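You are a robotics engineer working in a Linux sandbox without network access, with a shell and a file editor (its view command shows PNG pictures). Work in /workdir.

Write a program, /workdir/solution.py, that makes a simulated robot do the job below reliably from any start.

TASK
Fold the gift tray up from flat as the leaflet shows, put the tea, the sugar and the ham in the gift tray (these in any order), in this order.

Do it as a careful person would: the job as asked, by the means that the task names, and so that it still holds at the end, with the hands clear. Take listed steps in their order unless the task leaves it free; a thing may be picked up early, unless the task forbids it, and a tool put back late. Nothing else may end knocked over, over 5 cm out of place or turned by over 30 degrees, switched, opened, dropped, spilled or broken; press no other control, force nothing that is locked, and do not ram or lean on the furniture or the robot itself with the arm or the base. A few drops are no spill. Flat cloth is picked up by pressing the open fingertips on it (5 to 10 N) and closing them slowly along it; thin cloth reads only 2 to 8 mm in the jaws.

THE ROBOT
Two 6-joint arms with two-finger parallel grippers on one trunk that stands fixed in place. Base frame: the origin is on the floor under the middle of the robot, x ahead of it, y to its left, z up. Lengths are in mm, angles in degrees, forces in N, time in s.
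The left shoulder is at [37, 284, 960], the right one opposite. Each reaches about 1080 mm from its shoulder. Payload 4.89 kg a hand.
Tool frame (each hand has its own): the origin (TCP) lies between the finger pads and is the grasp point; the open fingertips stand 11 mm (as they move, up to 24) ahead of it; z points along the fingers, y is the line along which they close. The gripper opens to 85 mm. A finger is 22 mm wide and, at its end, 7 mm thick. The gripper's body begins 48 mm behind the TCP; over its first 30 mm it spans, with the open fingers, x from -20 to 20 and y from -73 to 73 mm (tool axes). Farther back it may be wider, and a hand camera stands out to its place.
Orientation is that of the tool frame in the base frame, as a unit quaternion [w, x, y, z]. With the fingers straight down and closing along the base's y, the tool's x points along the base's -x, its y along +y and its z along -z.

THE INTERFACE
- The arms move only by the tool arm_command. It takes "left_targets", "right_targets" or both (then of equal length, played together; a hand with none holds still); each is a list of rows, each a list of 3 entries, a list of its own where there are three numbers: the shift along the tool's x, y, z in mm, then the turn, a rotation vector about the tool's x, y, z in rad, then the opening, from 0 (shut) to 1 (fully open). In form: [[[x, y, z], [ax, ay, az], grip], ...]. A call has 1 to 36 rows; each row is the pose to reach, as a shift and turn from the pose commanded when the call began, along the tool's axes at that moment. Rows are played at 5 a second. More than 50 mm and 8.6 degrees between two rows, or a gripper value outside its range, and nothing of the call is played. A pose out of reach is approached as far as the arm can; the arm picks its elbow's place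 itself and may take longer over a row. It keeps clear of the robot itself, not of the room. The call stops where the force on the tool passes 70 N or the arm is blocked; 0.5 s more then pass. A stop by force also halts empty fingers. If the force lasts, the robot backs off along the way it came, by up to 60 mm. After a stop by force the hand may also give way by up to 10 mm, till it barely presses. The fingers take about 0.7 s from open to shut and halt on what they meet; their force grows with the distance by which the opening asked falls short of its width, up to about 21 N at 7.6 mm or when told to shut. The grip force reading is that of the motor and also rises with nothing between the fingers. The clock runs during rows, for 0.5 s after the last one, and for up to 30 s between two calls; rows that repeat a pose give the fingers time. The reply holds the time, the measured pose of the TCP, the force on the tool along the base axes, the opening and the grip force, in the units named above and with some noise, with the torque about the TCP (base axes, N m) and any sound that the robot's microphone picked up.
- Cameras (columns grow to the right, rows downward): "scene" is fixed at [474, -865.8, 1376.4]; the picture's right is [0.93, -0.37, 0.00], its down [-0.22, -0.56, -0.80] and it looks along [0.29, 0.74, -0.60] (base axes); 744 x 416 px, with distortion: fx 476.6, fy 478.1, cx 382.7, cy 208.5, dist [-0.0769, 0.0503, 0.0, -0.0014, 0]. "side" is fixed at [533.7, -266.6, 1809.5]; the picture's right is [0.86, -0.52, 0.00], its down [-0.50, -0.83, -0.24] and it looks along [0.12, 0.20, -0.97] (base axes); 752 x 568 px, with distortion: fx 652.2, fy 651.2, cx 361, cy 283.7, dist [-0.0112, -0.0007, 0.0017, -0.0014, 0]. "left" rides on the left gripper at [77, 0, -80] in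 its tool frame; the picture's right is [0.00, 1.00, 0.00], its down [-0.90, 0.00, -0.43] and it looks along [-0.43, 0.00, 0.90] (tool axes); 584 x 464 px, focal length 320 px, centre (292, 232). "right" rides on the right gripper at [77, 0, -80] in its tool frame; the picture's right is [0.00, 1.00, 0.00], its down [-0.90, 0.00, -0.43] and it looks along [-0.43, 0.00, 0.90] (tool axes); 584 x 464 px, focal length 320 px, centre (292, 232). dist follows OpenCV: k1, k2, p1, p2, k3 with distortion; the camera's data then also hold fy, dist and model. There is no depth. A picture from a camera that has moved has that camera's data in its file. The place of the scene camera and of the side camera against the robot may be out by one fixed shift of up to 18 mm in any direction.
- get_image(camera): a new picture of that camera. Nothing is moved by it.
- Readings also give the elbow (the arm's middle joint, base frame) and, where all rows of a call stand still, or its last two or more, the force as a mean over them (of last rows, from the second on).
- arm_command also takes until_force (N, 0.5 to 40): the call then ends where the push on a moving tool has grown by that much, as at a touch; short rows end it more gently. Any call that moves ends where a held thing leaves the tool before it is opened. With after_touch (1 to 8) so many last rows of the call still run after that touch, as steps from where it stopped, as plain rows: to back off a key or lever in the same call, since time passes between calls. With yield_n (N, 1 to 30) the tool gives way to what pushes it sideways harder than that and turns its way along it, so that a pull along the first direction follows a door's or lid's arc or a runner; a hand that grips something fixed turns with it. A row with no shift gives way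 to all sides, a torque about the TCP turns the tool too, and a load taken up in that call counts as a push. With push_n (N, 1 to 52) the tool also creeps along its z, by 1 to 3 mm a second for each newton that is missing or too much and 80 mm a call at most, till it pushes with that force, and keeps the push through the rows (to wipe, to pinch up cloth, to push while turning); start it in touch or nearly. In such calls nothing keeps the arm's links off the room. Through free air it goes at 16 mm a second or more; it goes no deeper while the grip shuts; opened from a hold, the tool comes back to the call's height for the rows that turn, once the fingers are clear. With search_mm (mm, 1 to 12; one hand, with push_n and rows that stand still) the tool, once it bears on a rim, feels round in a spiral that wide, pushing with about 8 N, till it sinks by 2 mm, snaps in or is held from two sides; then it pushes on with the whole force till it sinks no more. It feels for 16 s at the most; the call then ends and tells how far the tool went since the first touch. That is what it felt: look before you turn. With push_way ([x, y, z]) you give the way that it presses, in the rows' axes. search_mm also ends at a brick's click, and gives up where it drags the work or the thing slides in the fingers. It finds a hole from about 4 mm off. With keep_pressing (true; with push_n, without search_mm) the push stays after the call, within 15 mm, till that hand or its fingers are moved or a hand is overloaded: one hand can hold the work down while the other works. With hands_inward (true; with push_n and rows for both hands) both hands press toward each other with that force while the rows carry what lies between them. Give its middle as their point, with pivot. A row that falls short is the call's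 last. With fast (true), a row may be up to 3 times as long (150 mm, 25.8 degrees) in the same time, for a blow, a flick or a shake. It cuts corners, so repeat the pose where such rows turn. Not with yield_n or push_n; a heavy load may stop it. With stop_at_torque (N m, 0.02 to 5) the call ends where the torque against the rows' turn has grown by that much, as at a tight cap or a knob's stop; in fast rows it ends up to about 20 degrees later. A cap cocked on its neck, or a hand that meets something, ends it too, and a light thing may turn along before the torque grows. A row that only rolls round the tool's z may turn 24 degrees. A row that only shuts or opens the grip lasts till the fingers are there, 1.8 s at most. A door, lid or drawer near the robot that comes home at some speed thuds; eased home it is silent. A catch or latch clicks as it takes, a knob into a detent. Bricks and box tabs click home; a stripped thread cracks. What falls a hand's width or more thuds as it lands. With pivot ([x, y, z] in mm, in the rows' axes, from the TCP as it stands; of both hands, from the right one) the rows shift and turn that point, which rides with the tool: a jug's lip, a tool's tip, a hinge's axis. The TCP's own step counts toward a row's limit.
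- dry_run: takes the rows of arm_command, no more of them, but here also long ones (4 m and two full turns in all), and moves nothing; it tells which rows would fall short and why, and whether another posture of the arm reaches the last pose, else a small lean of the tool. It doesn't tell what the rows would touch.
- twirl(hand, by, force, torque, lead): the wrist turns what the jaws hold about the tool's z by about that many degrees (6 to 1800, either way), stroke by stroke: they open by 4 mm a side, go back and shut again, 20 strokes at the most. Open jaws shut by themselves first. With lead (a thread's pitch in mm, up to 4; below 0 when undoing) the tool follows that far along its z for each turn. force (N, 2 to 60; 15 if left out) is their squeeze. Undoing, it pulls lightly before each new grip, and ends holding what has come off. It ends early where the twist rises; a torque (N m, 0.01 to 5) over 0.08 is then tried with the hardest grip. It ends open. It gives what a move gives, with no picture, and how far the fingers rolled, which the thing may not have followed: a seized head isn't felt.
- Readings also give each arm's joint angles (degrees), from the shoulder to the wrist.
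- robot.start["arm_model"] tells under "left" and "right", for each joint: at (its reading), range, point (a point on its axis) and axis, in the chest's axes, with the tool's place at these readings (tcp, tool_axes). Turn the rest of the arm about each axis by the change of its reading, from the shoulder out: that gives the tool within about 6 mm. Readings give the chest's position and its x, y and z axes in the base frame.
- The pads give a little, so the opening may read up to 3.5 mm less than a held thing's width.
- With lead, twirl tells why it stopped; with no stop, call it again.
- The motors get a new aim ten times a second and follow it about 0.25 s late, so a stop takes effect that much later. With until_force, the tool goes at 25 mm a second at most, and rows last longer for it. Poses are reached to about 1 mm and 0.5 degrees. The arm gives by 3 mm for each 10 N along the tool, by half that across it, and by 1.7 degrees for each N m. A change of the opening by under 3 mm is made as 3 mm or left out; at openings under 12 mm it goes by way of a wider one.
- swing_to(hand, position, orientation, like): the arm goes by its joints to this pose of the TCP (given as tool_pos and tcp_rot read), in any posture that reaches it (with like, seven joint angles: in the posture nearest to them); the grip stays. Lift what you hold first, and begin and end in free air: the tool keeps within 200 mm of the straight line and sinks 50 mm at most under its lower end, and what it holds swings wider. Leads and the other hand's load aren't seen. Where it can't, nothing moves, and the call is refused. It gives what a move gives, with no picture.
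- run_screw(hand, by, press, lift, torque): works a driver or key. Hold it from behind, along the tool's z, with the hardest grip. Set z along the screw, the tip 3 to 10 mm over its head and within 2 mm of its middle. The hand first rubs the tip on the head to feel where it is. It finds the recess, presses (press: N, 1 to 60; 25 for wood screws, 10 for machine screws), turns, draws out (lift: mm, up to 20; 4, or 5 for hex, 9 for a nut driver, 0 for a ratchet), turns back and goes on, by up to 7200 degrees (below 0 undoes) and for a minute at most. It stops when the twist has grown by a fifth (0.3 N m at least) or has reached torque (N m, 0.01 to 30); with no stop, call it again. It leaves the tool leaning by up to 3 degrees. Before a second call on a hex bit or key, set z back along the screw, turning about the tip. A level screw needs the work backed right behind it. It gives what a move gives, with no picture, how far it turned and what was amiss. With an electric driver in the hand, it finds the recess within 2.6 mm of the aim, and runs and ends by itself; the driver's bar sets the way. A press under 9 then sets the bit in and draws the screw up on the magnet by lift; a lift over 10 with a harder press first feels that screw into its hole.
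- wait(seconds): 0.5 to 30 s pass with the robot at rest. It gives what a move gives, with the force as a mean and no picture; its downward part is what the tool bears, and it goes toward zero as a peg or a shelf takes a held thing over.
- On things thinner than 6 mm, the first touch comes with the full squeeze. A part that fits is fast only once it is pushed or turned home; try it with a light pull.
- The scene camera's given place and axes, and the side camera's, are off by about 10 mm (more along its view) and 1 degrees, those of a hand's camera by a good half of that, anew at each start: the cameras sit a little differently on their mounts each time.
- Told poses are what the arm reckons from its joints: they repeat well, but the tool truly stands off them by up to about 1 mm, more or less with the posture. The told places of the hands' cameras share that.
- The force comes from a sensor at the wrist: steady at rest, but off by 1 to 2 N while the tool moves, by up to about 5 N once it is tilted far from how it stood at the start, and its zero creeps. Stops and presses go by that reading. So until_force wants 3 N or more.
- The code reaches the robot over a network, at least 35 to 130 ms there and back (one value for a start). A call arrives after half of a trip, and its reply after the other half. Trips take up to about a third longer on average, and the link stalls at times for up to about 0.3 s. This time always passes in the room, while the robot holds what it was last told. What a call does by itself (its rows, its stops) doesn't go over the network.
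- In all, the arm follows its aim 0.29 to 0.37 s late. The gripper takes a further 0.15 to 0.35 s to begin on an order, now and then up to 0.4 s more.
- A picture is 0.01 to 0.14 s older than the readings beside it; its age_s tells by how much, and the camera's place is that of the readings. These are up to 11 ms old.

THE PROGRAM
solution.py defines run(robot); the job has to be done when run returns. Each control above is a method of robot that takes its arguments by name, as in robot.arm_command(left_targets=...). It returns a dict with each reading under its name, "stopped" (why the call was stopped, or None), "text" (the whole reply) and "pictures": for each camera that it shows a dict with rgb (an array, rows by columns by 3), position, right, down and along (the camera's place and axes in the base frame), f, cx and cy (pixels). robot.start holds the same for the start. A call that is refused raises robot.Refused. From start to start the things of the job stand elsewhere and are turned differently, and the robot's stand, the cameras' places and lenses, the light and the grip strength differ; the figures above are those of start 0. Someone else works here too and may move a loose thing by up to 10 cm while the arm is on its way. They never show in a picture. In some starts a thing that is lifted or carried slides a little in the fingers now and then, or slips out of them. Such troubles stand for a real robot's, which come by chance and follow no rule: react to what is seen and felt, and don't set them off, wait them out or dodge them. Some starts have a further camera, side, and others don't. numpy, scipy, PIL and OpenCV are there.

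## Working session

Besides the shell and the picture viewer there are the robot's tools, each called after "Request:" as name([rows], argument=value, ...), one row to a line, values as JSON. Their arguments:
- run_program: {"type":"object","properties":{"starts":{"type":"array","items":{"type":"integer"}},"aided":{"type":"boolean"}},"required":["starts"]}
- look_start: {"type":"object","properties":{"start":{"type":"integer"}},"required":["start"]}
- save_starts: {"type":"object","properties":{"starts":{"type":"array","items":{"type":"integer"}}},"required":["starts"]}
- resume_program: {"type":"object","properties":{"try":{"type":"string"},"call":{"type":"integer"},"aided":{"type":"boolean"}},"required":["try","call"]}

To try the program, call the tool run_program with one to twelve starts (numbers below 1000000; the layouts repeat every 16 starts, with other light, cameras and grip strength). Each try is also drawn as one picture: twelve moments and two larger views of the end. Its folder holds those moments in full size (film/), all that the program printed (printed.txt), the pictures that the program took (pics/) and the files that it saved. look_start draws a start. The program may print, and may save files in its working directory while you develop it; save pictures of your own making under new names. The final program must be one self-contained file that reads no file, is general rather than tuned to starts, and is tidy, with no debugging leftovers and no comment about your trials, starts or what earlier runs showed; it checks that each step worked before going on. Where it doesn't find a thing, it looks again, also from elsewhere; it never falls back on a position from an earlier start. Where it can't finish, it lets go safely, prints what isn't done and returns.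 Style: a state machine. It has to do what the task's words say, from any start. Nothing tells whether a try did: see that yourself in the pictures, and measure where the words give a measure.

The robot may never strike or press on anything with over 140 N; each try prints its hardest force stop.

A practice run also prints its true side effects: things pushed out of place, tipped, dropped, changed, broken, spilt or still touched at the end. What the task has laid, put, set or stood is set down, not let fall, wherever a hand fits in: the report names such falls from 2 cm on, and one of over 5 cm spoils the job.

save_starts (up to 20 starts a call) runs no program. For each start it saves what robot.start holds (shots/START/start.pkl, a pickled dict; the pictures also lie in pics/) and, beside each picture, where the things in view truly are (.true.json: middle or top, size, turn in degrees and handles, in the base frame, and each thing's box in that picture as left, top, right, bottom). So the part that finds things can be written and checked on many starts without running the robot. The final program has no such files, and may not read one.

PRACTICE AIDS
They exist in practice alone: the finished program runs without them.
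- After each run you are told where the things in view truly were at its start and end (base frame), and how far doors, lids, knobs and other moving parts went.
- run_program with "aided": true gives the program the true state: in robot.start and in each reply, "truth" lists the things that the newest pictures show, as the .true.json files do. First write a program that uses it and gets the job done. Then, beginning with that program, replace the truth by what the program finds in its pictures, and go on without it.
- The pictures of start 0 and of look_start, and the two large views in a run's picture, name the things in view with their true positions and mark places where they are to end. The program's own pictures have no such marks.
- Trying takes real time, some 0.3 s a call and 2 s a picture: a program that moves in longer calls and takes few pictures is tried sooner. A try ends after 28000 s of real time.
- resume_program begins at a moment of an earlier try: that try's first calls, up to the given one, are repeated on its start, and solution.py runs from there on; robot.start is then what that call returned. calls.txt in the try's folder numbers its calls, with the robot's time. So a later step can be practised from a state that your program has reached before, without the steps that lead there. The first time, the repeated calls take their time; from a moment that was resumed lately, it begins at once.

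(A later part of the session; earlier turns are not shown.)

```bash
cd /workdir; cat dev/p/d_job.py; cat dev/p/z_dbg.py
```

```text
# -------------------------------------------------------------------------------- the job

TRAVEL_HEIGHT = 135.0      # of the fingertips over the table
OVERHANG_INSET = 85.0      # of the tray's middle from the edge, while a flap overhangs
TURNING_INSET = 110.0
PACKING_INSET = 135.0
END_YAW = 35.0             # turns an end flap out over the edge
CREASE_ANGLE = 152.0       # card springs back to about three fifths of its fold
MAX_VISITS = {"inspect": 80, "pack": 12, "carry": 14, "clear": 10}
USUAL_MAX_VISITS = 6


def clearance(tray, point):
    """How far a point lies outside the flat blank's outline."""
    u, v = tray.local(point)
    return -cv2.pointPolygonTest(BLANK_OUTLINE.astype(np.float32), (float(u), float(v)), True)


def radius(name):
    length, width, _ = GOODS[name].size
    return length / 2 if length == width else np.hypot(length, width) / 2


def distance(a, b):
    return np.linalg.norm((a - b)[:2])


class Job:
    """The state machine: each state is a method that returns the name of the next one."""

    def __init__(self, robot):
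        self.robot = robot
        self.arms = Arms(robot)
        self.mount = {}
        self.height = None
        self.edge = None
        self.bench_u = None
        self.survey_pictures = []
        self.tray = None
        self.folds = None
        self.move = None
        self.end = None
        self.locked = set()
        self.goods = {}
        self.packed = set()
        self.holding = None
        self.visits = Counter()

    def run(self):
        state = "survey"
        while state != "done":
            self.visits[state] += 1
            if self.visits[state] > MAX_VISITS.get(state, USUAL_MAX_VISITS):
                print(f"Giving up at the step '{state}'.")
                break
            try:
                state = getattr(self, state)()
            except (Setback, self.robot.Refused) as trouble:
                print(f"Setback at the step '{state}': {trouble}")
                self.let_go()
                state = "survey" if self.tray is None else "calibrate" if len(self.mount) < 2 else "inspect"
        self.let_go()
        self.report(state == "done")

    def report(self, finished):
        if finished:
            print("The gift tray is folded, and the tea, the sugar and the ham are in it.")
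            return
        if len(self.locked) < 2:
            print("Not done: the gift tray isn't fully folded.")
        for name in GOODS:
            if name not in self.packed:
                print(f"Not done: the {name} isn't in the gift tray.")

    # ---- getting about

    def lift_clear(self, *hands):
        rise = {hand: self.height + TRAVEL_HEIGHT - self.arms.tips(hand)[2] for hand in hands}
        paths = {hand: [raised(self.arms.aim[hand], by)] for hand, by in rise.items() if by > 5}
        if paths:
            self.arms.fly(paths, step=25.0)

    def travel(self, **goals):
        """Takes hands up, across and down to poses in free air."""
        self.lift_clear(*goals)
        paths = {}
        for hand, goal in goals.items():
            now = self.arms.aim[hand]
            tips = goal.position + tip_reach(goal.opening) * goal.axes[:, 2]
            over = raised(goal, max(0.0, self.height + TRAVEL_HEIGHT - tips[2]))
            paths[hand] = [over, goal] if over.position[2] > goal.position[2] else [goal]
            if abs(yaw_of(now) - yaw_of(goal)) > 120:
                halfway = Pose((now.position + over.position) / 2, upright(0), goal.opening)
                paths[hand].insert(0, halfway)
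        self.arms.fly(paths)

    def withdraw(self, *hands):
        """Takes hands out of the way, each to its own side."""
        goals = {}
        for hand in hands:
            y = SIDE[hand] * max(SIDE[hand] * self.tray.origin[1] + 340, 260)
            goal = tips_at(np.array([max(self.edge.origin[0], 500), y, self.height + 190]), upright(0))
            if distance(self.arms.position(hand), goal.position) > 60 or self.arms.tips(hand)[2] < self.height + 120:
                goals[hand] = goal
        if goals:
            self.travel(**goals)

    def let_go(self):
        """Sets down or releases whatever is held, and takes both hands clear."""
        try:
            for hand in HANDS:
                self.arms.take_aim_from_readings(hand)
                aim = self.arms.aim[hand]
                if self.holding == hand:
                    self.arms.touch(hand, raised(aim, self.height - self.arms.tips(hand)[2] + 2))
                if self.arms.width(hand) > 1.5:
                    self.arms.set_opening(hand, min(self.arms.width(hand) + 12, FULL_OPENING))
            self.holding = None
            if self.tray is not None:
                self.lift_clear(*HANDS)
                self.withdraw(*HANDS)
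        except (Setback, self.robot.Refused) as trouble:
            print(f"The hands couldn't get fully clear: {trouble}")

    def nearer_hand(self, point):
        return min(HANDS, key=lambda hand: distance(point, ARM_BASE[hand]))

    # ---- looking

    def picture(self, hand):
        data = self.robot.get_image(camera=hand)["pictures"][hand]
        return Picture(data, self.mount.get(hand, np.zeros(6)))

    def look_at(self, hand, point, height, yaw):
        """A picture from that height, with the point in the half that the fingers leave free."""
        axes = upright(yaw)
        camera = point + height * (Z + 0.18 * axes[:, 0])
        self.travel(**{hand: within_reach(hand, Pose(camera - axes @ CAMERA_OFFSET, axes, 0.0), point)})
        return self.picture(hand)

    def see_tray(self, hand, picture):
        return find_tray(picture, self.tray.origin, 1.0 if hand in self.mount else 3.0)

    def look_at_tray(self):
        """Finds the tray from straight above, following it if it has been moved."""
        for attempt in range(5):
            hand = self.nearer_hand(self.tray.origin)
            self.withdraw(OTHER[hand])
            picture = self.look_at(hand, self.tray.origin, 330, self.tray.yaw)
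            expected, found = self.tray, self.see_tray(hand, picture)
            if found is None:
                self.scan(wide=attempt > 0)
                middle = find_card(self.survey_pictures, self.table_grid(4.0))
                found = expected if middle is None else Frame(middle, 0.0)
            elif found.near(expected, 30, 20):
                self.tray = Frame(found.origin, found.yaw)
                return picture
            self.tray = found
        raise Setback("the tray isn't to be seen")

    def table_grid(self, cell):
        return Grid([750.0, 0.0, self.height], 750, cell)

    def scan(self, wide=False):
        """Pictures of the whole table from high up."""
        if self.height is not None:
            self.lift_clear(*HANDS)
        spots = [(500, 230), (690, 250)] + [(600, 480), (480, 150)] * wide
        self.survey_pictures = []
        for x, y in spots:
            self.arms.fly({hand: [Pose(np.array([x, SIDE[hand] * y, 1130.0]), upright(0), 0.0)]
                           for hand in HANDS})
            self.survey_pictures += [self.picture(hand) for hand in HANDS]

    def note_goods(self, pictures, grid, names=tuple(GOODS)):
        """Updates the places of those goods that show on the table; returns their names."""
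        seen = set()
        for name in names:
            found = [item for picture in pictures for item in find_goods(picture, name, grid)
                     if self.edge.local(item[1].origin)[1] < 0]
            if found:
                self.goods[name] = min(found, key=lambda item: item[0])[1]
                seen.add(name)
        return seen

    # ---- states: getting ready

    def survey(self):
        """Finds the table, its front edge, the blank and the goods."""
        self.scan(wide=self.visits["survey"] > 1)
        self.height = table_height(self.survey_pictures)
        if self.height is None:
            raise Setback("no blank is to be seen")
        middle = find_card(self.survey_pictures, self.table_grid(4.0))
        self.edge = find_edge(self.survey_pictures, self.table_grid(3.0))
        if middle is None or self.edge is None:
            raise Setback("the blank or the table's edge isn't to be seen")
        self.tray = Frame(middle, 0.0)
        return "calibrate"

    def calibrate(self):
        """Feels the table's height, and measures the hand cameras' mounts on the blank."""
        self.look_at_tray()
        first = self.nearer_hand(self.tray.origin)
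        if not self.mount:
            self.feel_height(first)
        for hand in (first, OTHER[first]):
            if hand in self.mount:
                continue
            self.withdraw(OTHER[hand])
            views = []
            for height, yaw in ((330, 0), (240, -70), (210, 0), (240, 70)):
                picture = self.look_at(hand, self.tray.origin, height, yaw)
                frame = self.see_tray(hand, picture)
                if frame is not None:
                    views.append((picture, trace_gold(picture, frame, 4)))
            mount = fit_mount(views, self.tray) if len(views) >= 3 else None
            if mount is None:
                raise Setback("the views of the blank disagree")
            self.mount[hand] = mount
        self.scan()
        self.edge = find_edge(self.survey_pictures, self.table_grid(3.0)) or self.edge
        if len(self.note_goods(self.survey_pictures, self.table_grid(2.0))) < len(GOODS):
            self.scan(wide=True)
            self.note_goods(self.survey_pictures, self.table_grid(2.0))
        return "inspect"

    def feel_height(self, hand):
        spot = self.tray.origin
        pose = within_reach(hand, tips_at(spot, upright(0)), spot)
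        self.travel(**{hand: raised(pose, 40)})
        if not self.arms.touch(hand, raised(pose, -6)) and not self.arms.touch(hand, raised(pose, -22)):
            raise Setback("the table isn't felt where it was seen")
        self.height = self.arms.tips(hand)[2] - CARD
        for frame in (self.tray, self.edge):
            frame.origin[2] = self.height

    def bench(self, inset, yaw=0.0):
        """The place at the table's edge where the tray is worked on."""
        return Frame(self.edge.at(self.bench_u, -inset), self.edge.yaw + yaw)

    def sweep(self):
        """The frames that the blank still has to pass through."""
        frames = [self.bench(inset, yaw) for inset in (OVERHANG_INSET, TURNING_INSET) for yaw in range(0, 180, 10)]
        goal = frames[-1].origin
        return frames + [self.tray.toward(goal, share, 0.0) for share in np.linspace(0, 1, 12)]

    def in_the_way(self):
        frames = self.sweep()
        return [name for name, good in self.goods.items()
                if min(clearance(frame, good.origin) for frame in frames)
                < min(radius(name) + 12, clearance(self.tray, good.origin) - 2)]

    def choose_bench(self):
        """Picks the place along the edge from which the fewest goods have to be moved."""
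        costs = {}
        for self.bench_u in range(-60, 61, 10):
            costs[self.bench_u] = 100 * len(self.in_the_way()) + abs(self.bench_u)
        self.bench_u = min(costs, key=costs.get)

    def inspect(self):
        """Measures the tray's place and folds, and chooses what to do next."""
        picture = self.look_at_tray()
        self.folds = walls, ears, ends = measure_folds(picture, self.tray)
        self.locked = {end for end in self.locked if ends[end][0] == "rolled"}
        if len(self.locked) == 2:
            return self.next_packing_step(picture)
        self.note_goods([picture], Grid(self.tray.origin, 330, 1.5))
        if self.bench_u is None:
            self.choose_bench()

        ears_out = [key for key, angle in ears.items() if angle < 40]
        uncreased = [side for side in (FRONT, BACK)
                     if walls[side] < (78 if len(ears_out) == 4 else 45)]
        if uncreased:
            if self.in_the_way():
                return "clear"
            bench = self.bench(OVERHANG_INSET)
            if max(walls.values()) < 45:
                return "long_wall" if self.lies_at(bench) else "slide"
            if uncreased[0] == BACK:
                return self.by_way_of(bench, "long_wall", half_turn=True)
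            return self.by_way_of(bench, "long_wall")
        if ears_out:
            self.end = ears_out[0][0]
            return self.by_way_of(self.bench(OVERHANG_INSET), "ears")
        for self.end in (1, -1):
            if ends[self.end][0] == "flat":
                return self.by_way_of(self.bench(OVERHANG_INSET, self.end * END_YAW), "outer_wall")
        self.end = next(end for end in (1, -1) if end not in self.locked)
        if ends[self.end][0] == "rolled":
            return "seat"
        return self.by_way_of(self.bench(PACKING_INSET), "roll")

    def lies_at(self, goal):
        u, v = goal.local(self.tray.origin)
        return abs(u) < 25 and abs(v) < 9 and abs(wrap(self.tray.yaw - goal.yaw, 180)) < 5

    def by_way_of(self, goal, state, half_turn=False):
        """That state if the tray lies at the goal, else the state that carries it there."""
        if self.lies_at(goal) and not half_turn:
            return state
        turn = wrap(goal.yaw - self.tray.yaw, 180)
        self.move = goal, turn - half_turn * np.copysign(180, turn)
        return "carry"

    def clear(self):
        """Sets one of the goods aside, out of the blank's way."""
        name = self.in_the_way()[0]
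        hand = self.locate(name)
        if name in self.in_the_way():
            spot = self.free_spot(name, hand)
            grip = self.pick_up(name, hand)
            goal = within_reach(hand, grip._replace(position=grip.position + spot - self.goods[name].origin),
                                spot, grip.axes[:, 1])
            self.bring(name, hand, [raised(goal, 35)])
            self.set_down(name, hand, goal)
            self.goods[name] = Frame(spot, self.goods[name].yaw)
        return "inspect"

    def free_spot(self, name, hand):
        """The nearest bare piece of table that the blank won't sweep."""
        grid = self.table_grid(5.0)
        here = self.goods[name].origin
        bare = np.any([is_table(picture.sample(grid.points)) for picture in self.survey_pictures], axis=0)
        bare |= np.linalg.norm(grid.points - here, axis=-1) < radius(name) + 25
        bare = cv2.morphologyEx(bare.astype(np.uint8), cv2.MORPH_CLOSE, disc(2))
        spots = grid.points[::3, ::3][cv2.erode(bare, disc((radius(name) + 35) / grid.cell))[::3, ::3] > 0]
        frames = self.sweep()
        others = [good.origin for other, good in self.goods.items() if other != name]
        for spot in sorted(spots, key=lambda spot: distance(spot, here)):
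            if (420 < distance(spot, ARM_BASE[hand]) < 860
                    and all(distance(spot, other) > 120 for other in others)
                    and all(clearance(frame, spot) > radius(name) + 35 for frame in frames)):
                return spot
< truncated lines 336-402 >
...E[worker], 0), 280, tray.yaw))
        if found is None or not found.near(tray, 8, 4):
            raise Setback("the tray has moved")
        self.tray = found
        return found

    def get_under(self, hand, outside, under):
        """Brings the fingertips down beside an overhanging flap, and in below it."""
        self.travel(**{hand: raised(outside, 50)})
        if self.arms.go(hand, [outside], step=5.0, until_force=8):
            raise Setback("something is in the way at the table's edge")
        self.arms.go(hand, [under], step=15.0)

    def long_wall(self):
        """Lifts the overhanging long wall, and creases it far enough to stay upright."""
        hand = "left"
        tray = self.hold_base(hand)

        def nail(v, z, lean=45):
            return nail_at(tray.at(60 * SIDE[hand], v, z), leaning(tray.yaw, tray.V, lean))

        def behind_wall(angle):
            lean, reach = np.interp(angle, [96, 135], [45, 18]), np.interp(angle, [96, 130], [42, 47])
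            return nail(BASE_V + reach * cos(angle) + CARD / 2 * sin(angle),
                        CARD / 2 + reach * sin(angle) - CARD / 2 * cos(angle), lean)

        def felt_angle():
            point = self.arms.tips(hand) - FINGER_HALF_WIDTH * self.arms.axes(hand)[:, 0]
            return bearing([tray.local(point)[1] - BASE_V, point[2] - self.height - CARD / 2]) - 2

        self.get_under(hand, nail(150, -20), nail(108, -20))
        self.arms.go(hand, [behind_wall(angle) for angle in range(0, 151, 10)], step=7.0)
        for angle in range(156, 181, 3):
            self.arms.go(hand, [behind_wall(angle)] * 2)
            if felt_angle() > CREASE_ANGLE - 2 or np.linalg.norm(self.arms.force(hand)) > 30:
                break
        self.arms.wait(8)
        self.arms.go(hand, [behind_wall(angle) for angle in range(150, 74, -15)] + [nail(110, 70, 30)], step=15.0)
        return "inspect"

    def ears(self):
        """Folds the ears of one end in, well past square, so that they stay about square."""
        end, hand = self.end, HAND[self.end]
        tray = self.hold_base(hand)
        axes = leaning(tray.yaw, end * tray.U, 5)

        def behind_ear(side, angle, gap=14.0, height=22.0):
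            return tips_at(tray.at(end * (EAR_U + 38 * cos(angle) + gap * sin(angle)),
                                   side * (BASE_V + 2 - 38 * sin(angle) + gap * cos(angle)), height), axes)

        for side in (FRONT, BACK):
            if self.folds.ears[end, side] < 40:
                self.travel(**{hand: behind_ear(side, -40, gap=28.0)})
                self.arms.go(hand, [behind_ear(side, angle) for angle in [*range(-30, 126, 14), 126, 126, 126]],
                             step=8.0)
                self.arms.go(hand, [behind_ear(side, angle) for angle in (100, 75, 50)], step=15.0)
        return "inspect"

    def outer_wall(self):
        """Lifts the overhanging end flap till its outer wall stands against the ears."""
        end, hand = self.end, HAND[self.end]
        tray = self.hold_base(hand)
        axes = leaning(tray.yaw - 90 * end, end * tray.U, 40)

        def nail(u, z):
            return nail_at(tray.at(end * u, 25, z), axes)

        def behind_flap(angle):
            return nail(BASE_U + 100 * cos(angle) + CARD / 2 * sin(angle),
                        CARD / 2 + 100 * sin(angle) - CARD / 2 * cos(angle))

        self.get_under(hand, nail(255, -20), nail(208, -20))
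        self.arms.go(hand, [behind_flap(angle) for angle in [*range(0, 101, 10), *[100] * 6]], step=9.0)
        self.arms.go(hand, [behind_flap(angle) for angle in range(90, 29, -15)] + [nail(250, 60)], step=15.0)
        return "inspect"

    def roll(self):
        """Rolls an end flap over the ears and pinches it shut, till its tabs catch."""
        end, hand = self.end, HAND[self.end]
        tray = self.hold_base(hand)

        def astride(u, z, opening=70.0):
            """The inner finger's pad is at u, the other finger farther out."""
            return tips_at(tray.at(end * (u + opening / 2), 0, z), upright(tray.yaw), opening)

        self.arms.clicks = 0
        self.travel(**{hand: astride(235, 55)})
        self.arms.go(hand, [astride(120 + 117 * cos(angle), 117 * sin(angle) - 15) for angle in range(40, 91, 10)],
                     step=10.0)
        self.arms.go(hand, [astride(105 + 40 * cos(angle) + 2 * sin(angle), 58 + 40 * sin(angle) - 2 * cos(angle))
                            for angle in range(100, 176, 15)], step=6.0)
        # The fingers rise a little as they shut, which lets the tabs ride over the base.
        closing = [(65, 55, 65), (66, 47, 55), (70, 40, 48), (75, 33, 40), (82, 26, 31), (86, 18, 26),
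                   (91, 17, 20), (95, 19, 16), (98, 21, 12), (104.5, 22, 0), (104.5, 16, 0)]
        self.arms.go(hand, [astride(*point) for point in closing for _ in range(3)], step=4.0)
        self.arms.set_opening(hand, 25.0)
        self.arms.fly({hand: [astride(92, 80, 25.0)]}, step=20.0)
        self.press_tabs(hand, [0], 22)
        return "inspect"

    def seat(self):
        """Presses a rolled end down once more, over each of its tabs."""
        hand = HAND[self.end]
        self.hold_base(hand)
        self.press_tabs(hand, [30, -30], 30)
        return "inspect"

    def press_tabs(self, hand, places, force):
        """Presses on the double wall; it is locked if its tabs click or it sinks to its full depth."""
        for v in places:
            seated = tips_at(self.tray.at(self.end * 102, v, WALL + CARD / 2), upright(self.tray.yaw))
            self.arms.fly({hand: [raised(seated, 22)]})
            if not self.arms.touch(hand, raised(seated, -3)) or self.arms.position(hand)[2] > seated.position[2] + 7:
                raise Setback("the end wall hasn't stayed rolled")
            self.arms.press(hand, force, rows=6)
            sunk = self.arms.position(hand)[2] < seated.position[2] + 1.2
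            self.arms.fly({hand: [raised(seated, 22)]})
        if sunk or self.arms.clicks >= 2:
            self.locked.add(self.end)

    # ---- states: packing

    def next_packing_step(self, picture):
        seen = self.note_goods([picture], Grid(self.tray.origin, 200, 1.0))
        self.packed = {name for name in seen if self.in_tray(self.goods[name].origin)}
        return "done" if len(self.packed) == len(GOODS) else "pack"

    def in_tray(self, point):
        u, v = self.tray.local(point)
        return abs(u) < GOLD_U - 8 and abs(v) < GOLD_V - 8

    def pack(self):
        """Puts the next of the goods in its place in the tray."""
        name = next(name for name in GOODS if name not in self.packed)
        hand = self.locate(name)
        if self.in_tray(self.goods[name].origin):
            return "inspect"
        grip = self.pick_up(name, hand)
        good = self.goods[name]
        u, v = GOODS[name].place

        def at_place(v):
            pose = swung(grip, good.origin, spin(Z, self.tray.yaw - bearing(grip.axes[:, 1]) + 90))
            return pose._replace(position=pose.position + self.tray.at(u, v, CARD) - good.origin)

        over = raised(at_place(0), 70)
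        share = max(0.0, 1 - 190 / distance(grip.position, over.position))
        near = raised(grip._replace(position=grip.position + share * (at_place(0).position - grip.position)), 35)
        self.bring(name, hand, [near, raised(near, 35), over])
        found = self.see_tray(hand, self.picture(hand))
        self.tray = found or self.tray
        self.bring(name, hand, [raised(at_place(v), 70)])
        self.set_down(name, hand, at_place(v))
        self.goods[name] = Frame(self.tray.at(u, v), 0.0)
        return "inspect"

    def locate(self, name):
        """Finds one of the goods from close by; returns the hand that is over it."""
        for attempt in range(5):
            if name in self.goods:
                expected = self.goods[name]
                hand = self.nearer_hand(expected.origin)
                self.withdraw(OTHER[hand])
                picture = self.look_at(hand, expected.origin, 250, 0.0)
                if self.note_goods([picture], Grid(expected.origin, 220, 1.0), [name]):
                    if distance(self.goods[name].origin, expected.origin) < 30:
                        return hand
                    continue
            self.scan(wide=attempt > 0)
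            self.note_goods(self.survey_pictures, self.table_grid(2.0), [name])
        raise Setback(f"the {name} isn't to be seen")

    def grip_pose(self, name, hand):
        good, kind = self.goods[name], GOODS[name]
        length, width, _ = kind.size
        if length == width:
            others = [other.origin for other in self.goods.values() if other is not good]

            def crowding(yaw):
                fingers = [Frame(good.origin, yaw).at(side * 45, 0) for side in (1, -1)]
                room = min([distance(finger, other) for finger in fingers for other in others] + [85])
                return abs(yaw) / 20 - room

            yaw = min(range(-75, 91, 15), key=crowding)
        else:
            yaw = wrap(good.yaw + 90 * (kind.span == width), 180)
        pose = tips_at(good.origin + 6 * Z, upright(yaw), kind.span)
        return within_reach(hand, pose, good.origin + 6 * Z, pose.axes[:, 1])

    def pick_up(self, name, hand):
        """Grips one of the goods and lifts it a little; returns the pose in which it was taken."""
        width = GOODS[name].span
        opening = min(width + 24, FULL_OPENING)
        for _ in range(3):
            expected = self.goods[name]
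            hover = raised(self.grip_pose(name, hand), 40)._replace(opening=opening)
            if distance(self.arms.position(hand), hover.position) > 15 or self.arms.tips(hand)[2] > self.height + 80:
                self.travel(**{hand: hover})
            if not self.note_goods([self.picture(hand)], Grid(expected.origin, 160, 1.0), [name]):
                raise Setback(f"the {name} is no longer there")
            if self.goods[name].near(expected, 12, 12 if GOODS[name].size[0] != GOODS[name].size[1] else 180):
                break
        else:
            raise Setback(f"the {name} doesn't lie still")
        grip = self.grip_pose(name, hand)
        self.arms.go(hand, [raised(grip, 30)._replace(opening=opening)])
        if self.arms.go(hand, [grip._replace(opening=opening)], step=4.0, until_force=4):
            raise Setback(f"the fingers met something beside the {name}")
        self.arms.set_opening(hand, width - 6)
        grip = grip._replace(opening=width - 6)
        self.holding = hand
        self.bring(name, hand, [raised(grip, 35)])
        return grip

    def bring(self, name, hand, path):
        """Moves what is held along a path, checking the hold before and after."""
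        for poses in ([], path):
            if poses:
                self.arms.go(hand, poses, step=25.0, turn=6.0)
            if abs(self.arms.width(hand) - GOODS[name].span + 1) > 4:
                self.holding = None
                raise Setback(f"the {name} isn't held")

    def set_down(self, name, hand, pose):
        if not self.arms.touch(hand, raised(pose, -5), force=3.5):
            raise Setback(f"the {name} met no ground")
        if self.arms.position(hand)[2] > pose.position[2] + 12:
            raise Setback(f"the {name} met something on the way down")
        self.arms.set_opening(hand, GOODS[name].span + 8)
        self.holding = None
        self.lift_clear(hand)


def run(robot):
    Job(robot).run()

# ======== development only ========
import pickle, traceback, builtins
np.set_printoptions(precision=1, suppress=True, linewidth=220)
class Spy:
    def __init__(s,r):
        s.r=r; s.start=r.start; s.Refused=r.Refused; s.n=0; s.truth={}; s.f=open('log.txt','w'); s.last=r.start; s.note(r.start); s.pics=[]
    def note(s,rep):
        for t in rep.get('truth') or []: s.truth[t['name']]=t
    def log(s,*a): builtins.print(*a,file=s.f,flush=True)
    def angles(s):
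        if 'gift tray' not in s.truth: return ''
        g=lambda n:('%.0f'%s.truth['gift tray '+n]['now']) if 'gift tray '+n in s.truth else '?'
        T=s.truth['gift tray']
        return ' '.join(['w',g('back wall'),g('front wall'),*[f"|{e[0]} e {g(e+' back ear')} {g(e+' front ear')} o {g(e+' outer wall')} {g(e+' wall top')} {g(e+' inner wall')}" for e in HANDS],'|',*['%.0f'%v for v in T['centre']],str(T['yaw']),str(T['tilt'] or '')])
    def call(s,name,**k):
        rep=getattr(s.r,name)(**k); s.n+=1; s.note(rep)
        if name!='get_image':
            s.last=rep
            hs=[h for h in HANDS if h+'_targets' in k]
            extra=[l for l in rep['text'].splitlines() if l.startswith('heard')]
            s.log(f"    {s.n} t{rep['t']:.0f}",*[f"{h[0]}{len(k[h+'_targets'])} {np.array(rep[h+'_tool_pos'])} F{np.array(rep[h+'_ft_force'])} w{rep[h+'_width']}" for h in hs],*[f'{a}={b}' for a,b in k.items() if a in('until_force','push_n')],(rep['stopped'] or '')[:90],*extra,s.angles())
        else:
            s.log(f"    {s.n} picture {k['camera']}"); s.pics.append((s.n,k['camera'],{a:b for a,b in rep['pictures'][k['camera']].items() if a!='rgb'},dict(s.truth)))
        return rep
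    def arm_command(s,**k): return s.call('arm_command',**k)
    def get_image(s,**k): return s.call('get_image',**k)
    def wait(s,**k): return s.call('wait',**k)
    def dry_run(s,**k): return s.r.dry_run(**k)
STOP_AT=None
class Halt(BaseException): pass
def spy_states(job,spy):
    for name in ('survey','calibrate','inspect','clear','slide','carry','long_wall','ears','outer_wall','roll','reroll','seat','pack'):
        if not hasattr(job,name): continue
        def w(f=getattr(job,name),name=name):
            if name==STOP_AT: raise Halt()
            spy.log(f'>> {name} (after call {spy.n})')
            pickle.dump({k:v for k,v in job.__dict__.items() if k not in('robot','arms','survey_pictures') and not callable(v)}|{'aim':job.arms.aim},open(f'state_{spy.n:03d}.pkl','wb')) if SAVE else None
            r=f()
            if name in('inspect','calibrate','survey'):
                F=job.folds
                spy.log(f'== {name}: tray',job.tray.origin,round(job.tray.yaw,1),'edge',job.edge.origin[0].round(),job.edge.yaw.round(1),'u',job.bench_u,
                        '' if F is None else f'w {list(F.walls.values())} e {list(F.ears.values())} {[(v[0],v[1][0]) for v in F.ends.values()]}',{n:(g.origin[:2].round().tolist(),round(g.yaw)) for n,g in job.goods.items()} if name=='calibrate' or len(job.locked)==2 else '',job.mount if name=='calibrate' else '','->',r,'\n      truth',spy.angles())
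            return r
        setattr(job,name,w)
SAVE=False
def run(robot):
    global print
    spy=Spy(robot)
    def print(*a): spy.log('!!',*a); builtins.print(*[str(x)[:150] for x in a])
    job=Job(spy); spy_states(job,spy)
    try: job.run()
    except Halt: pass
    except Exception: spy.log(traceback.format_exc()); raise
    finally: pickle.dump((spy.pics,job.mount,job.height),open('pics.pkl','wb'))
```

```bash
cd /workdir; sed -n 330,410p dev/p/d_job.py; grep -vE "^    " runs/025_start7/log.txt | cut -c1-260
```

```text
        others = [good.origin for other, good in self.goods.items() if other != name]
        for spot in sorted(spots, key=lambda spot: distance(spot, here)):
            if (420 < distance(spot, ARM_BASE[hand]) < 860
                    and all(distance(spot, other) > 120 for other in others)
                    and all(clearance(frame, spot) > radius(name) + 35 for frame in frames)):
                return spot
        raise Setback(f"there is no free place for the {name}")

    def slide(self):
        """Slides and turns the flat blank to the table's edge, under both hands' fingertips."""
        tray, goal = self.tray, self.bench(OVERHANG_INSET)
        turn = wrap(goal.yaw - tray.yaw, 180)
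        line = Frame(tray.origin, goal.yaw - turn / 2)
        poses = {}
        for hand in HANDS:
            spot = line.at(105 * SIDE[hand], 0, CARD)
            poses[hand] = tips_at(spot, leaning(line.yaw, SIDE[hand] * line.U + line.V / 2, 12))
        self.withdraw(*HANDS)
        self.travel(**{hand: raised(pose, 35) for hand, pose in poses.items()})
        for hand, pose in poses.items():
            self.touch_card(hand, pose)
        self.arms.play({hand: [self.arms.aim[hand]] * 3 for hand in HANDS}, push_n=12, keep_pressing=True)
        turning = self.bench(TURNING_INSET).origin if abs(turn) > 15 else goal.origin
        stages = [(turning, angle) for angle in np.linspace(0, turn, 2 + int(abs(turn) / 5))] + [(goal.origin, turn)]
        paths = {}
        for hand in HANDS:
            turned = [(place, swung(self.arms.aim[hand], tray.origin, spin(Z, angle))) for place, angle in stages]
            paths[hand] = [pose._replace(position=pose.position + place - tray.origin) for place, pose in turned]
        self.arms.play(paths, step=12.0, turn=5.0, push_n=12, keep_pressing=True)
        self.tray = goal
        self.lift_clear(*HANDS)
        return "inspect"

    def touch_card(self, hand, pose):
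        """Comes down on flat card, and checks that it is met at the right height."""
        if not self.arms.touch(hand, raised(pose, -6)) or abs(self.arms.position(hand)[2] - pose.position[2]) > 6:
            raise Setback("the card isn't felt where it was seen")

    def carry(self):
        """Takes the tray by a standing long wall, and slides it to the chosen place and yaw."""
        tray, (goal, turn) = self.tray, self.move
        walls = self.folds.walls
        side = min((side for side in (BACK, FRONT) if walls[side] > 45), key=walls.get)
        yaw = min((tray.yaw - 90, tray.yaw + 90), key=lambda yaw: max(abs(yaw), abs(yaw + turn)))
        hand = self.nearer_hand(tray.origin)
        grip = tips_at(tray.at(0, side * (BASE_V + 1), 27), upright(yaw))
        self.withdraw(OTHER[hand])
        self.travel(**{hand: raised(grip, 45)._replace(opening=45.0)})
        if self.arms.go(hand, [grip._replace(opening=45.0)], step=5.0, until_force=4):
            raise Setback("the fingers met the wall's edge")
        self.arms.set_opening(hand, 0.0)
        if not 1.0 < self.arms.width(hand) < 6.0:
            raise Setback("the wall isn't between the fingers")
        path = []
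        for share in np.linspace(0, 1, 3 + int(abs(turn) / 6))[1:]:
            pose = swung(grip, tray.origin, spin(Z, share * turn))
            path.append(pose._replace(position=pose.position + share * (goal.origin - tray.origin) + 0.5 * Z))
        self.tray = goal
        self.arms.go(hand, path, step=15.0)
        self.arms.set_opening(hand, 40.0)
        return "inspect"

    # ---- states: folding

    def hold_base(self, worker):
        """Has the other hand press the base down, and the worker look where the tray then lies."""
        holder, tray = OTHER[worker], self.tray
        self.withdraw(worker)
        pose = tips_at(tray.at(45 * SIDE[holder], -8, CARD), leaning(tray.yaw, SIDE[holder] * tray.U, 15))
        self.travel(**{holder: raised(pose, 75)})
        self.touch_card(holder, pose)
        self.arms.press(holder, 25)
        found = self.see_tray(worker, self.look_at(worker, tray.at(85 * SIDE[worker], 0), 280, tray.yaw))
        if found is None or not found.near(tray, 8, 4):
            raise Setback("the tray has moved")
        self.tray = found
        return found

    def get_under(self, hand, outside, under):
        """Brings the fingertips down beside an overhanging flap, and in below it."""
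        self.travel(**{hand: raised(outside, 50)})
>> survey (after call 0)
== survey: tray [768.5  20.  749.6] 0.0 edge 603.0 -0.6 u None    -> calibrate 
>> calibrate (after call 6)
== calibrate: tray [770.2  20.2 739.5] -10.6 edge 605.0 -0.3 u None  {'tea': ([888.0, 370.0], -90), 'ham': ([812.0, -284.0], 0), 'sugar': ([724.0, -334.0], -90)} {'left': array([ 3.8, -1. ,  1.9, -0.1,  0.5, -0. ]), 'right': array([ 1.6, -0.8, -7.2, -0.2, -0.3
>> inspect (after call 39)
== inspect: tray [772.6  27.1 739.5] -10.5 edge 605.0 -0.3 u 0 w [2, 0] e [0, 0, 0, 0] [('flat', 0), ('flat', 0)]   -> slide 
>> slide (after call 42)
>> inspect (after call 50)
== inspect: tray [701.    3.7 739.5] -4.5 edge 605.0 -0.3 u 0 w [2, 0] e [0, 0, 0, 0] [('flat', 0), ('flat', 0)]   -> slide 
>> slide (after call 54)
>> inspect (after call 64)
== inspect: tray [690.8  -0.1 739.5] -0.8 edge 605.0 -0.3 u 0 w [2, 0] e [0, 0, 0, 0] [('flat', 0), ('flat', 0)]   -> long_wall 
>> long_wall (after call 67)
>> inspect (after call 82)
== inspect: tray [692.    1.5 739.5] -1.7 edge 605.0 -0.3 u 0 w [110, 0] e [15, 0, -45, 0] [('flat', 0), ('flat', 0)]   -> carry 
>> carry (after call 88)
>> inspect (after call 93)
== inspect: tray [691.4  -0.8 739.5] -0.2 edge 605.0 -0.3 u 0 w [2, 92] e [0, -30, 0, -30] [('flat', 0), ('flat', 0)]   -> long_wall 
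>> long_wall (after call 97)
>> inspect (after call 112)
== inspect: tray [693.2  -0.3 739.5] -1.5 edge 605.0 -0.3 u 0 w [90, 92] e [-30, -30, -30, -30] [('flat', 0), ('flat', 0)]   -> ears 
>> ears (after call 118)
>> inspect (after call 130)
== inspect: tray [694.7   0.5 739.5] -2.0 edge 605.0 -0.3 u 0 w [90, 90] e [15, 75, 15, -30] [('flat', 0), ('flat', 0)]   -> ears 
>> ears (after call 137)
>> inspect (after call 147)
== inspect: tray [694.6   0.5 739.5] -2.0 edge 605.0 -0.3 u 0 w [88, 90] e [75, 75, 30, -30] [('flat', 0), ('flat', 0)]   -> ears 
>> ears (after call 153)
>> inspect (after call 165)
== inspect: tray [695.3  -0.5 739.5] -2.3 edge 605.0 -0.3 u 0 w [90, 88] e [15, 75, 15, 75] [('flat', 0), ('flat', 0)]   -> ears 
>> ears (after call 171)
>> inspect (after call 179)
== inspect: tray [695.9  -0.7 739.5] -2.3 edge 605.0 -0.3 u 0 w [88, 88] e [30, 75, 90, 75] [('flat', 0), ('flat', 0)]   -> ears 
>> ears (after call 185)
>> inspect (after call 193)
== inspect: tray [695.9  -0.4 739.5] -2.2 edge 605.0 -0.3 u 0 w [88, 88] e [90, 75, 60, 75] [('flat', 0), ('flat', 0)]   -> carry 
>> carry (after call 199)
>> inspect (after call 204)
== inspect: tray [691.4   0.1 739.5] 34.4 edge 605.0 -0.3 u 0 w [88, 92] e [75, 75, 75, 75] [('flat', 0), ('flat', 0)]   -> outer_wall 
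>> outer_wall (after call 207)
>> inspect (after call 218)
== inspect: tray [691.1   1.1 739.5] 34.7 edge 605.0 -0.3 u 0 w [82, 78] e [90, 75, 75, 60] [('raised', 45), ('flat', 0)]   -> carry 
>> carry (after call 224)
>> inspect (after call 229)
== inspect: tray [689.5  -1.8 739.5] -35.0 edge 605.0 -0.3 u 0 w [82, 92] e [90, 90, 75, 75] [('raised', 40), ('flat', 0)]   -> outer_wall 
>> outer_wall (after call 233)
>> inspect (after call 244)
== inspect: tray [689.4  -1.6 739.5] -35.0 edge 605.0 -0.3 u 0 w [78, 78] e [75, 75, 90, 75] [('raised', 40), ('raised', 45)]   -> carry 
>> carry (after call 250)
>> inspect (after call 255)
== inspect: tray [739.9   0.1 739.5] -0.2 edge 605.0 -0.3 u 0 w [78, 90] e [75, 90, 75, 90] [('raised', 35), ('raised', 40)]   -> roll 
>> roll (after call 258)
>> inspect (after call 275)
== inspect: tray [739.9   1.1 739.5] 0.1 edge 605.0 -0.3 u 0 w [86, 88] e [90, 90, 75, 90] [('loose', 45), ('raised', 30)]   -> roll 
>> roll (after call 281)
!! Setback at the step 'roll': stopped in row 3 (left hand): the held thing left the tool; the commanded pose is now the measured one
>> inspect (after call 299)
== inspect: tray [741.3  -4.5 739.5] 0.2 edge 605.0 -0.3 u 0 w [90, 88] e [60, 60, 15, 75] [('loose', 50), ('flat', 15)]   -> carry 
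>> carry (after call 301)
>> inspect (after call 307)
== inspect: tray [690.8  -2.7 739.5] -0.2 edge 605.0 -0.3 u 0 w [88, 88] e [30, 75, 60, 75] [('loose', 45), ('flat', 10)]   -> ears 
>> ears (after call 310)
>> inspect (after call 318)
== inspect: tray [708.3 -25.7 739.5] -11.2 edge 605.0 -0.3 u 0 w [94, 86] e [45, 45, 0, 75] [('loose', 50), ('flat', 15)]   -> carry 
>> carry (after call 324)
>> inspect (after call 329)
== inspect: tray [690.4  -0.5 739.5] -0.3 edge 605.0 -0.3 u 0 w [88, 88] e [30, 30, 75, 75] [('loose', 45), ('flat', 15)]   -> ears 
!! Giving up at the step 'ears'.
!! Not done: the gift tray isn't fully folded.
!! Not done: the tea isn't in the gift tray.
!! Not done: the ham isn't in the gift tray.
!! Not done: the sugar isn't in the gift tray.
```

```bash
cd /workdir; cat dev/fold2.py; echo ------; cat dev/e19.py; echo -----; cat dev/e20.py; ls runs/025_start7 runs/025_start7/film runs/025_start7/pics | head -80
```

```text
def roll(b,h,du=0,dz=0):
    s=SIDE[h]; c,U,V,P,a=tray(b); R=down(V); o=OTHER[h]
    def Q(u,z,w):   # inner finger's pad plane at u, tip height z, opening w
        return (P(s*(u+du+w/2),0,z+dz+ext(w/85)),R,w/85)
    w=70
    b.go(h,[Q(235,150,w),Q(235,55,w)])
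    b.go(h,[Q(108+117*np.cos(t)+12,117*np.sin(t)-15,w) for t in np.radians([40,50,60,70,80,90])],step=10); b.show('up')
    for u,z in ((100,98),(88,90),(84,78),(88,68),(90,62),(90,57),(90,53),(90,50)):
        b.go(h,[Q(u,z,w)]*2,step=6); b.show(f'over {u} {z}')
    for u,z,w in ((80,50,65),(72,44,55),(75,33,40),(84,21,28),(88,16,24),(92,17,19),(96,19,15),(104.5,21,0)):
        b.go(h,[Q(u,z,w)]*3,step=4); b.show(f'down {u} {z} w{b.last[h+"_width"]}')
    for n in (20,30,40):
        b.go(h,[(None,None)]*4,push_n=n,keep_pressing=True); b.show(f'push {n} {b.pos(h)[2]}')
    b.go(h,[(None,None,.3)]*3); b.show('opened')
    b.go(h,[Q(92,130,25)],step=20,free=True); b.show('up'); b.look(h)
------
def run(robot):
    b=Bot(robot); b.look('side'); h='left'
    s=SIDE[h]; c,U,V,P,a=tray(b); R=down(U)
    R=down(V)
    b.go(h,[(P(102,0,70+23.7),R,0)]); b.show('above')
    b.go(h,[(P(102,0,50+23.7),R,0)],step=2,until_force=4); b.show('touch'); print(b.pos(h))
    for n in (10,15,20,25,30,40):
        b.go(h,[(None,None)]*4,push_n=n,keep_pressing=True); b.show(f'push {n}'); print(b.pos(h))
    b.go(h,[(P(102,0,130),R,0)],free=True); b.show('up'); b.look('left')
-----
def run(robot):
    b=Bot(robot); b.look('side')
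    roll(b,'left'); b.angles()
runs/025_start7:
calls.txt
film
film.png
log.txt
pics
pics.pkl
printed.txt
solution.py

runs/025_start7/film:
00_0s.png
01_26s.png
02_61s.png
03_86s.png
04_111s.png
05_150s.png
06_219s.png
07_281s.png
08_354s.png
09_444s.png
10_619s.png
11_725s.png

runs/025_start7/pics:
000_left.json
000_left.png
000_right.json
000_right.png
000_scene.json
000_scene.png
000_side.json
000_side.png
002_left.json
002_left.png
003_right.json
003_right.png
005_left.json
005_left.png
006_right.json
006_right.png
010_left.json
010_left.png
019_left.json
019_left.png
021_left.json
021_left.png
024_left.json
024_left.png
027_left.json
027_left.png
031_right.json
031_right.png
034_right.json
034_right.png
036_right.json
036_right.png
040_right.json
040_right.png
042_left.json
042_left.png
043_right.json
043_right.png
046_left.json
046_left.png
047_right.json
047_right.png
051_left.json
051_left.png
067_right.json
067_right.png
083_right.json
083_right.png
091_left.json
091_left.png
110_left.json
110_left.png
122_right.json
122_right.png
128_left.json
```

View /workdir/start0/pics/000_side.png

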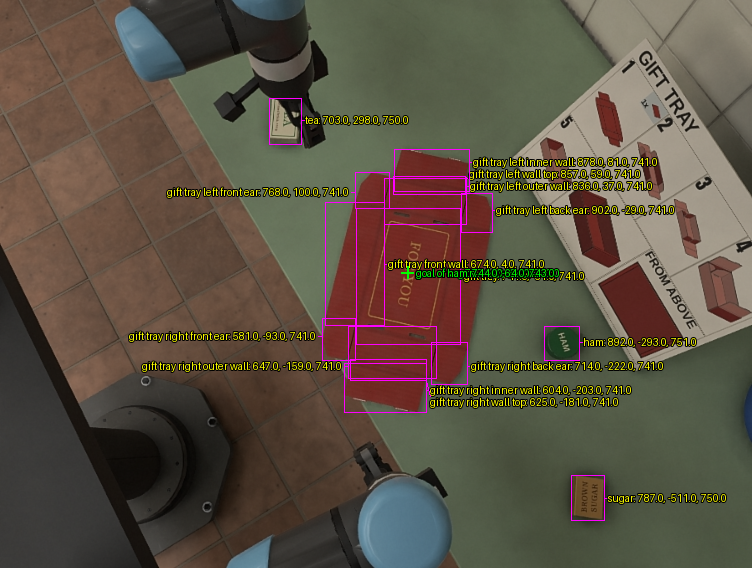

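```bash
cd /workdir; cat dev/fold1.py; echo -----; cat dev/fold0.py | head -120; ls runs/01[6-9]* runs/02[0-3]*
```

```text
def wall(b,h,top=152,dwell=8):
    s=SIDE[h]; c,U,V,P,a=tray(b)
    def W(v,z,ln=45):
        R=lean(down(V),V,ln); return (P(60*s,v,z)-24*R[:,2]+11*R[:,0],R,0)
    def at(th,r=42,ln=45):
        t=np.radians(th); return W(66.5+r*np.cos(t)+1.5*np.sin(t),1.5+r*np.sin(t)-1.5*np.cos(t),ln)
    def felt():
        R=b.R(h); p=b.pos(h)+24*R[:,2]-11*R[:,0]-c
        return np.degrees(np.arctan2(p[2]-1.5,p@V-66.5))
    b.go(h,[W(160,100),W(150,25)]); assert not b.go(h,[W(150,-20)],step=5,until_force=8)['stopped']; b.go(h,[W(108,-20)],step=15)
    b.go(h,[at(k) for k in range(0,100,12)]+[at(108,44,38),at(120,46,30),at(130,47,22),at(140,47,18),at(150,47,18)],step=7); b.show(f'wall felt {felt():.0f}')
    for th in range(154,185,4):
        b.go(h,[at(th,47,18)]*3,step=4); b.show(f'wall {th} felt {felt():.0f}')
        if max(b.truth['gift tray back wall']['now'],b.truth['gift tray front wall']['now'])>top-1: break
    b.last=b.r.wait(seconds=dwell); b.note(b.last); b.show('dwelt')
    b.go(h,[at(k,47,20) for k in range(150,74,-15)]+[W(110,70,25),W(130,120,25)],step=15); b.angles('released')
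def roll(b,h):
    s=SIDE[h]; c,U,V,P,a=tray(b); R=down(V); o=OTHER[h]
    def Q(u,z,w):   # inner finger's pad plane at u, tip height z, opening w
        return (P(s*(u+w/2),0,z+ext(w/85)),R,w/85)
    w=70
    b.go(h,[Q(235,150,w),Q(235,55,w)])
    b.go(h,[Q(108+117*np.cos(t)+12,117*np.sin(t)-15,w) for t in np.radians([40,50,60,70,80,90])],step=10); b.show('up')
    for ang in (115,145,160,175):
        t=np.radians(ang); b.go(h,[Q(100+40*np.cos(t)+5+2*np.sin(t),58+40*np.sin(t)-2*np.cos(t),w)]*2,step=6); b.show(f'over {ang}')
    for u,z,w in ((65,55,65),(66,47,55),(70,40,48),(75,33,40),(82,27,30),(89,22,23),(95,18,17),(98,18,13),(104.5,18,0)):
        b.go(h,[Q(u,z,w)]*3,step=4); b.show(f'down {u} {z} w{b.last[h+"_width"]}')
    b.go(h,[Q(92,18,25)]*3); b.show('opened')
    b.go(h,[Q(92,130,25)],step=20,free=True); b.show('up'); b.look(h)
-----
EDGE=612
X=np.array([1.,0,0]); Y=np.array([0,1.,0])
SIDE={'left':1,'right':-1}; OTHER={'left':'right','right':'left'}
def yawR(deg): return rot(Z,deg)@down([-1,0,0])
def ext(g): 
    w=g*85; return np.interp(w,[0,20,40,60,75,85],[23.7,23.7,22.2,18.7,14.6,10.8])
def tray(b):
    c,U,V,P=frame(b); return c,U,V,P,np.degrees(np.arctan2(U[1],U[0]))-90
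def park(b,*hs):
    b.move(**{h:[(np.r_[b.pos(h)[:2],max(b.pos(h)[2],890)],None)] for h in hs},step=25,free=True)
    b.move(**{h:[([EDGE+20,SIDE[h]*330,930],yawR(0))] for h in hs})
def drag(b,h,to,turn,turn0=None):
    c,U,V,P,a=tray(b)
    y0=a if turn0 is None else a+turn0
    R=yawR(y0)
    b.go(h,[(P(0,0,150),R,1),(P(0,0,26),R,1)])
    b.go(h,[(P(0,0,8),R,1)],step=2,until_force=4)
    b.go(h,[(None,None)]*3,push_n=12,keep_pressing=True)
    p=b.pos(h); to=np.r_[to,p[2]]
    n=int(abs(turn)//60)+1
    b.go(h,[(p+(to-p)*k/n,yawR(y0+turn*k/n)) for k in range(1,n+1)],step=12,turn=5,push_n=12,keep_pressing=True); b.show('dragged')
    b.go(h,[(b.pos(h)+130*Z,None)],step=25,free=True)
    b.look('side'); b.angles('after drag')
def hold(b,h,u,v,g,ln,N=25):
    c,U,V,P,a=tray(b)
    R=lean(down(V),U*SIDE[h],ln); e=ext(g)
    b.go(h,[(tcp(P(u,v,130),R,e),R,g),(tcp(P(u,v,14),R,e),R,g)])
    b.go(h,[(tcp(P(u,v,-2),R,e),R,g)],step=2,until_force=4)
    b.go(h,[(None,None)]*4,push_n=N,keep_pressing=True,push_way=(R.T@-Z).tolist())
def wall(b,h,dwell=2):
    s=SIDE[h]; c,U,V,P,a=tray(b)
    RW=lean(down(V),V,45)
    def W(v,z,R=RW): return (P(60*s,v,z)-24*R[:,2]+11*R[:,0],R,0)
    def at(th,r=42):
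        t=np.radians(th); return W(66.5+r*np.cos(t)+1.5*np.sin(t),1.5+r*np.sin(t)-1.5*np.cos(t))
    b.go(h,[W(160,100),W(150,25)]); assert not b.go(h,[W(150,-20)],step=5,until_force=8)['stopped']; b.go(h,[W(108,-20)],step=15)
    b.go(h,[at(k) for k in range(0,146,12)]+[(None,None)]*dwell,step=7); b.show('wall')
    b.go(h,[at(k) for k in range(135,44,-15)]+[W(150,40),W(150,110)],step=15); b.angles('released')
def ear(b,h,sv):
    s=SIDE[h]; c,U,V,P,a=tray(b); tw=np.radians(72)
    R=lean(down(V),U*s,5)
    def at(al,r=38,z=22,d=14):
        t=np.radians(al); hv=66.5+(38-1.5)/np.tan(tw)
        return (tcp(P(s*(105+r*np.cos(t)+d*np.sin(t)),sv*(hv-r*np.sin(t)+d*np.cos(t)),z),R),R,0)
    b.go(h,[at(0,z=90,d=30),at(0,d=30)])
    b.go(h,[at(k) for k in range(0,141,14)]+[(None,None)]*2,step=8); b.show('ear')
    b.go(h,[at(k) for k in (110,80,50)]+[at(50,z=90)],step=15); b.angles('released')
def outer(b,h):
    s=SIDE[h]; c,U,V,P,a=tray(b)
    RW=lean(down(U*s),U*s,40)
    def W(u,z,R=RW): return (P(s*u,25,z)-24*R[:,2]+11*R[:,0],R,0)
    def at(th,r=100):
        t=np.radians(th); return W(108+r*np.cos(t)+1.5*np.sin(t),1.5+r*np.sin(t)-1.5*np.cos(t))
    b.go(h,[W(260,100),W(255,25)]); assert not b.go(h,[W(255,-20)],step=5,until_force=8)['stopped']; b.go(h,[W(208,-20)],step=15)
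    for lo,hi in ((0,30),(30,60),(60,80),(80,100)):
        b.go(h,[at(k) for k in range(lo,hi+1,10)]+[(None,None)]*2,step=9); b.show('outer')
    b.look('scene')
    b.go(h,[at(k) for k in range(90,29,-15)]+[W(250,60),W(250,150)],step=15); b.angles('released')

def carry(b,h,sv,to,turn,y0):
    "grip the long wall on side sv, turn by turn"
    c,U,V,P,a=tray(b); R=yawR(a+y0)
    b.go(h,[(P(0,sv*74,150),R,.55),(P(0,sv*74,50),R,.55)])
    b.go(h,[(None,None,0)]*2); b.show('gripped'); print(b.last[h+'_width'])
    c1=P(0,sv*7.5,0); arm=P(0,sv*74,50.5)-c1; to=np.r_[to,c1[2]]
    n=int(abs(turn)//6)+1
    b.go(h,[(c1+(to-c1)*k/n+rot(Z,turn*k/n)@arm,yawR(a+y0+turn*k/n)) for k in range(1,n+1)],step=15); b.show('turned')
    b.go(h,[(None,None,.5)]*2); b.go(h,[(b.pos(h)+100*Z,None)],free=True); b.look('side'); b.angles('after carry')
runs/016_start7:
calls.txt
film
film.png
pics
printed.txt
solution.py

runs/017_start7:
calls.txt
film
film.png
pics
printed.txt
solution.py

runs/018_start7:
calls.txt
film
film.png
pics
printed.txt
solution.py

runs/019_start7:
calls.txt
film
film.png
pics
printed.txt
solution.py

runs/020_start7:
calls.txt
film
film.png
pics
printed.txt
solution.py

runs/021_start7:
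calls.txt
film
film.png
pics
printed.txt
solution.py

runs/022_start7:
calls.txt
film
film.png
pics
printed.txt
solution.py

runs/023_start7:
calls.txt
film
film.png
pics
printed.txt
solution.py
```

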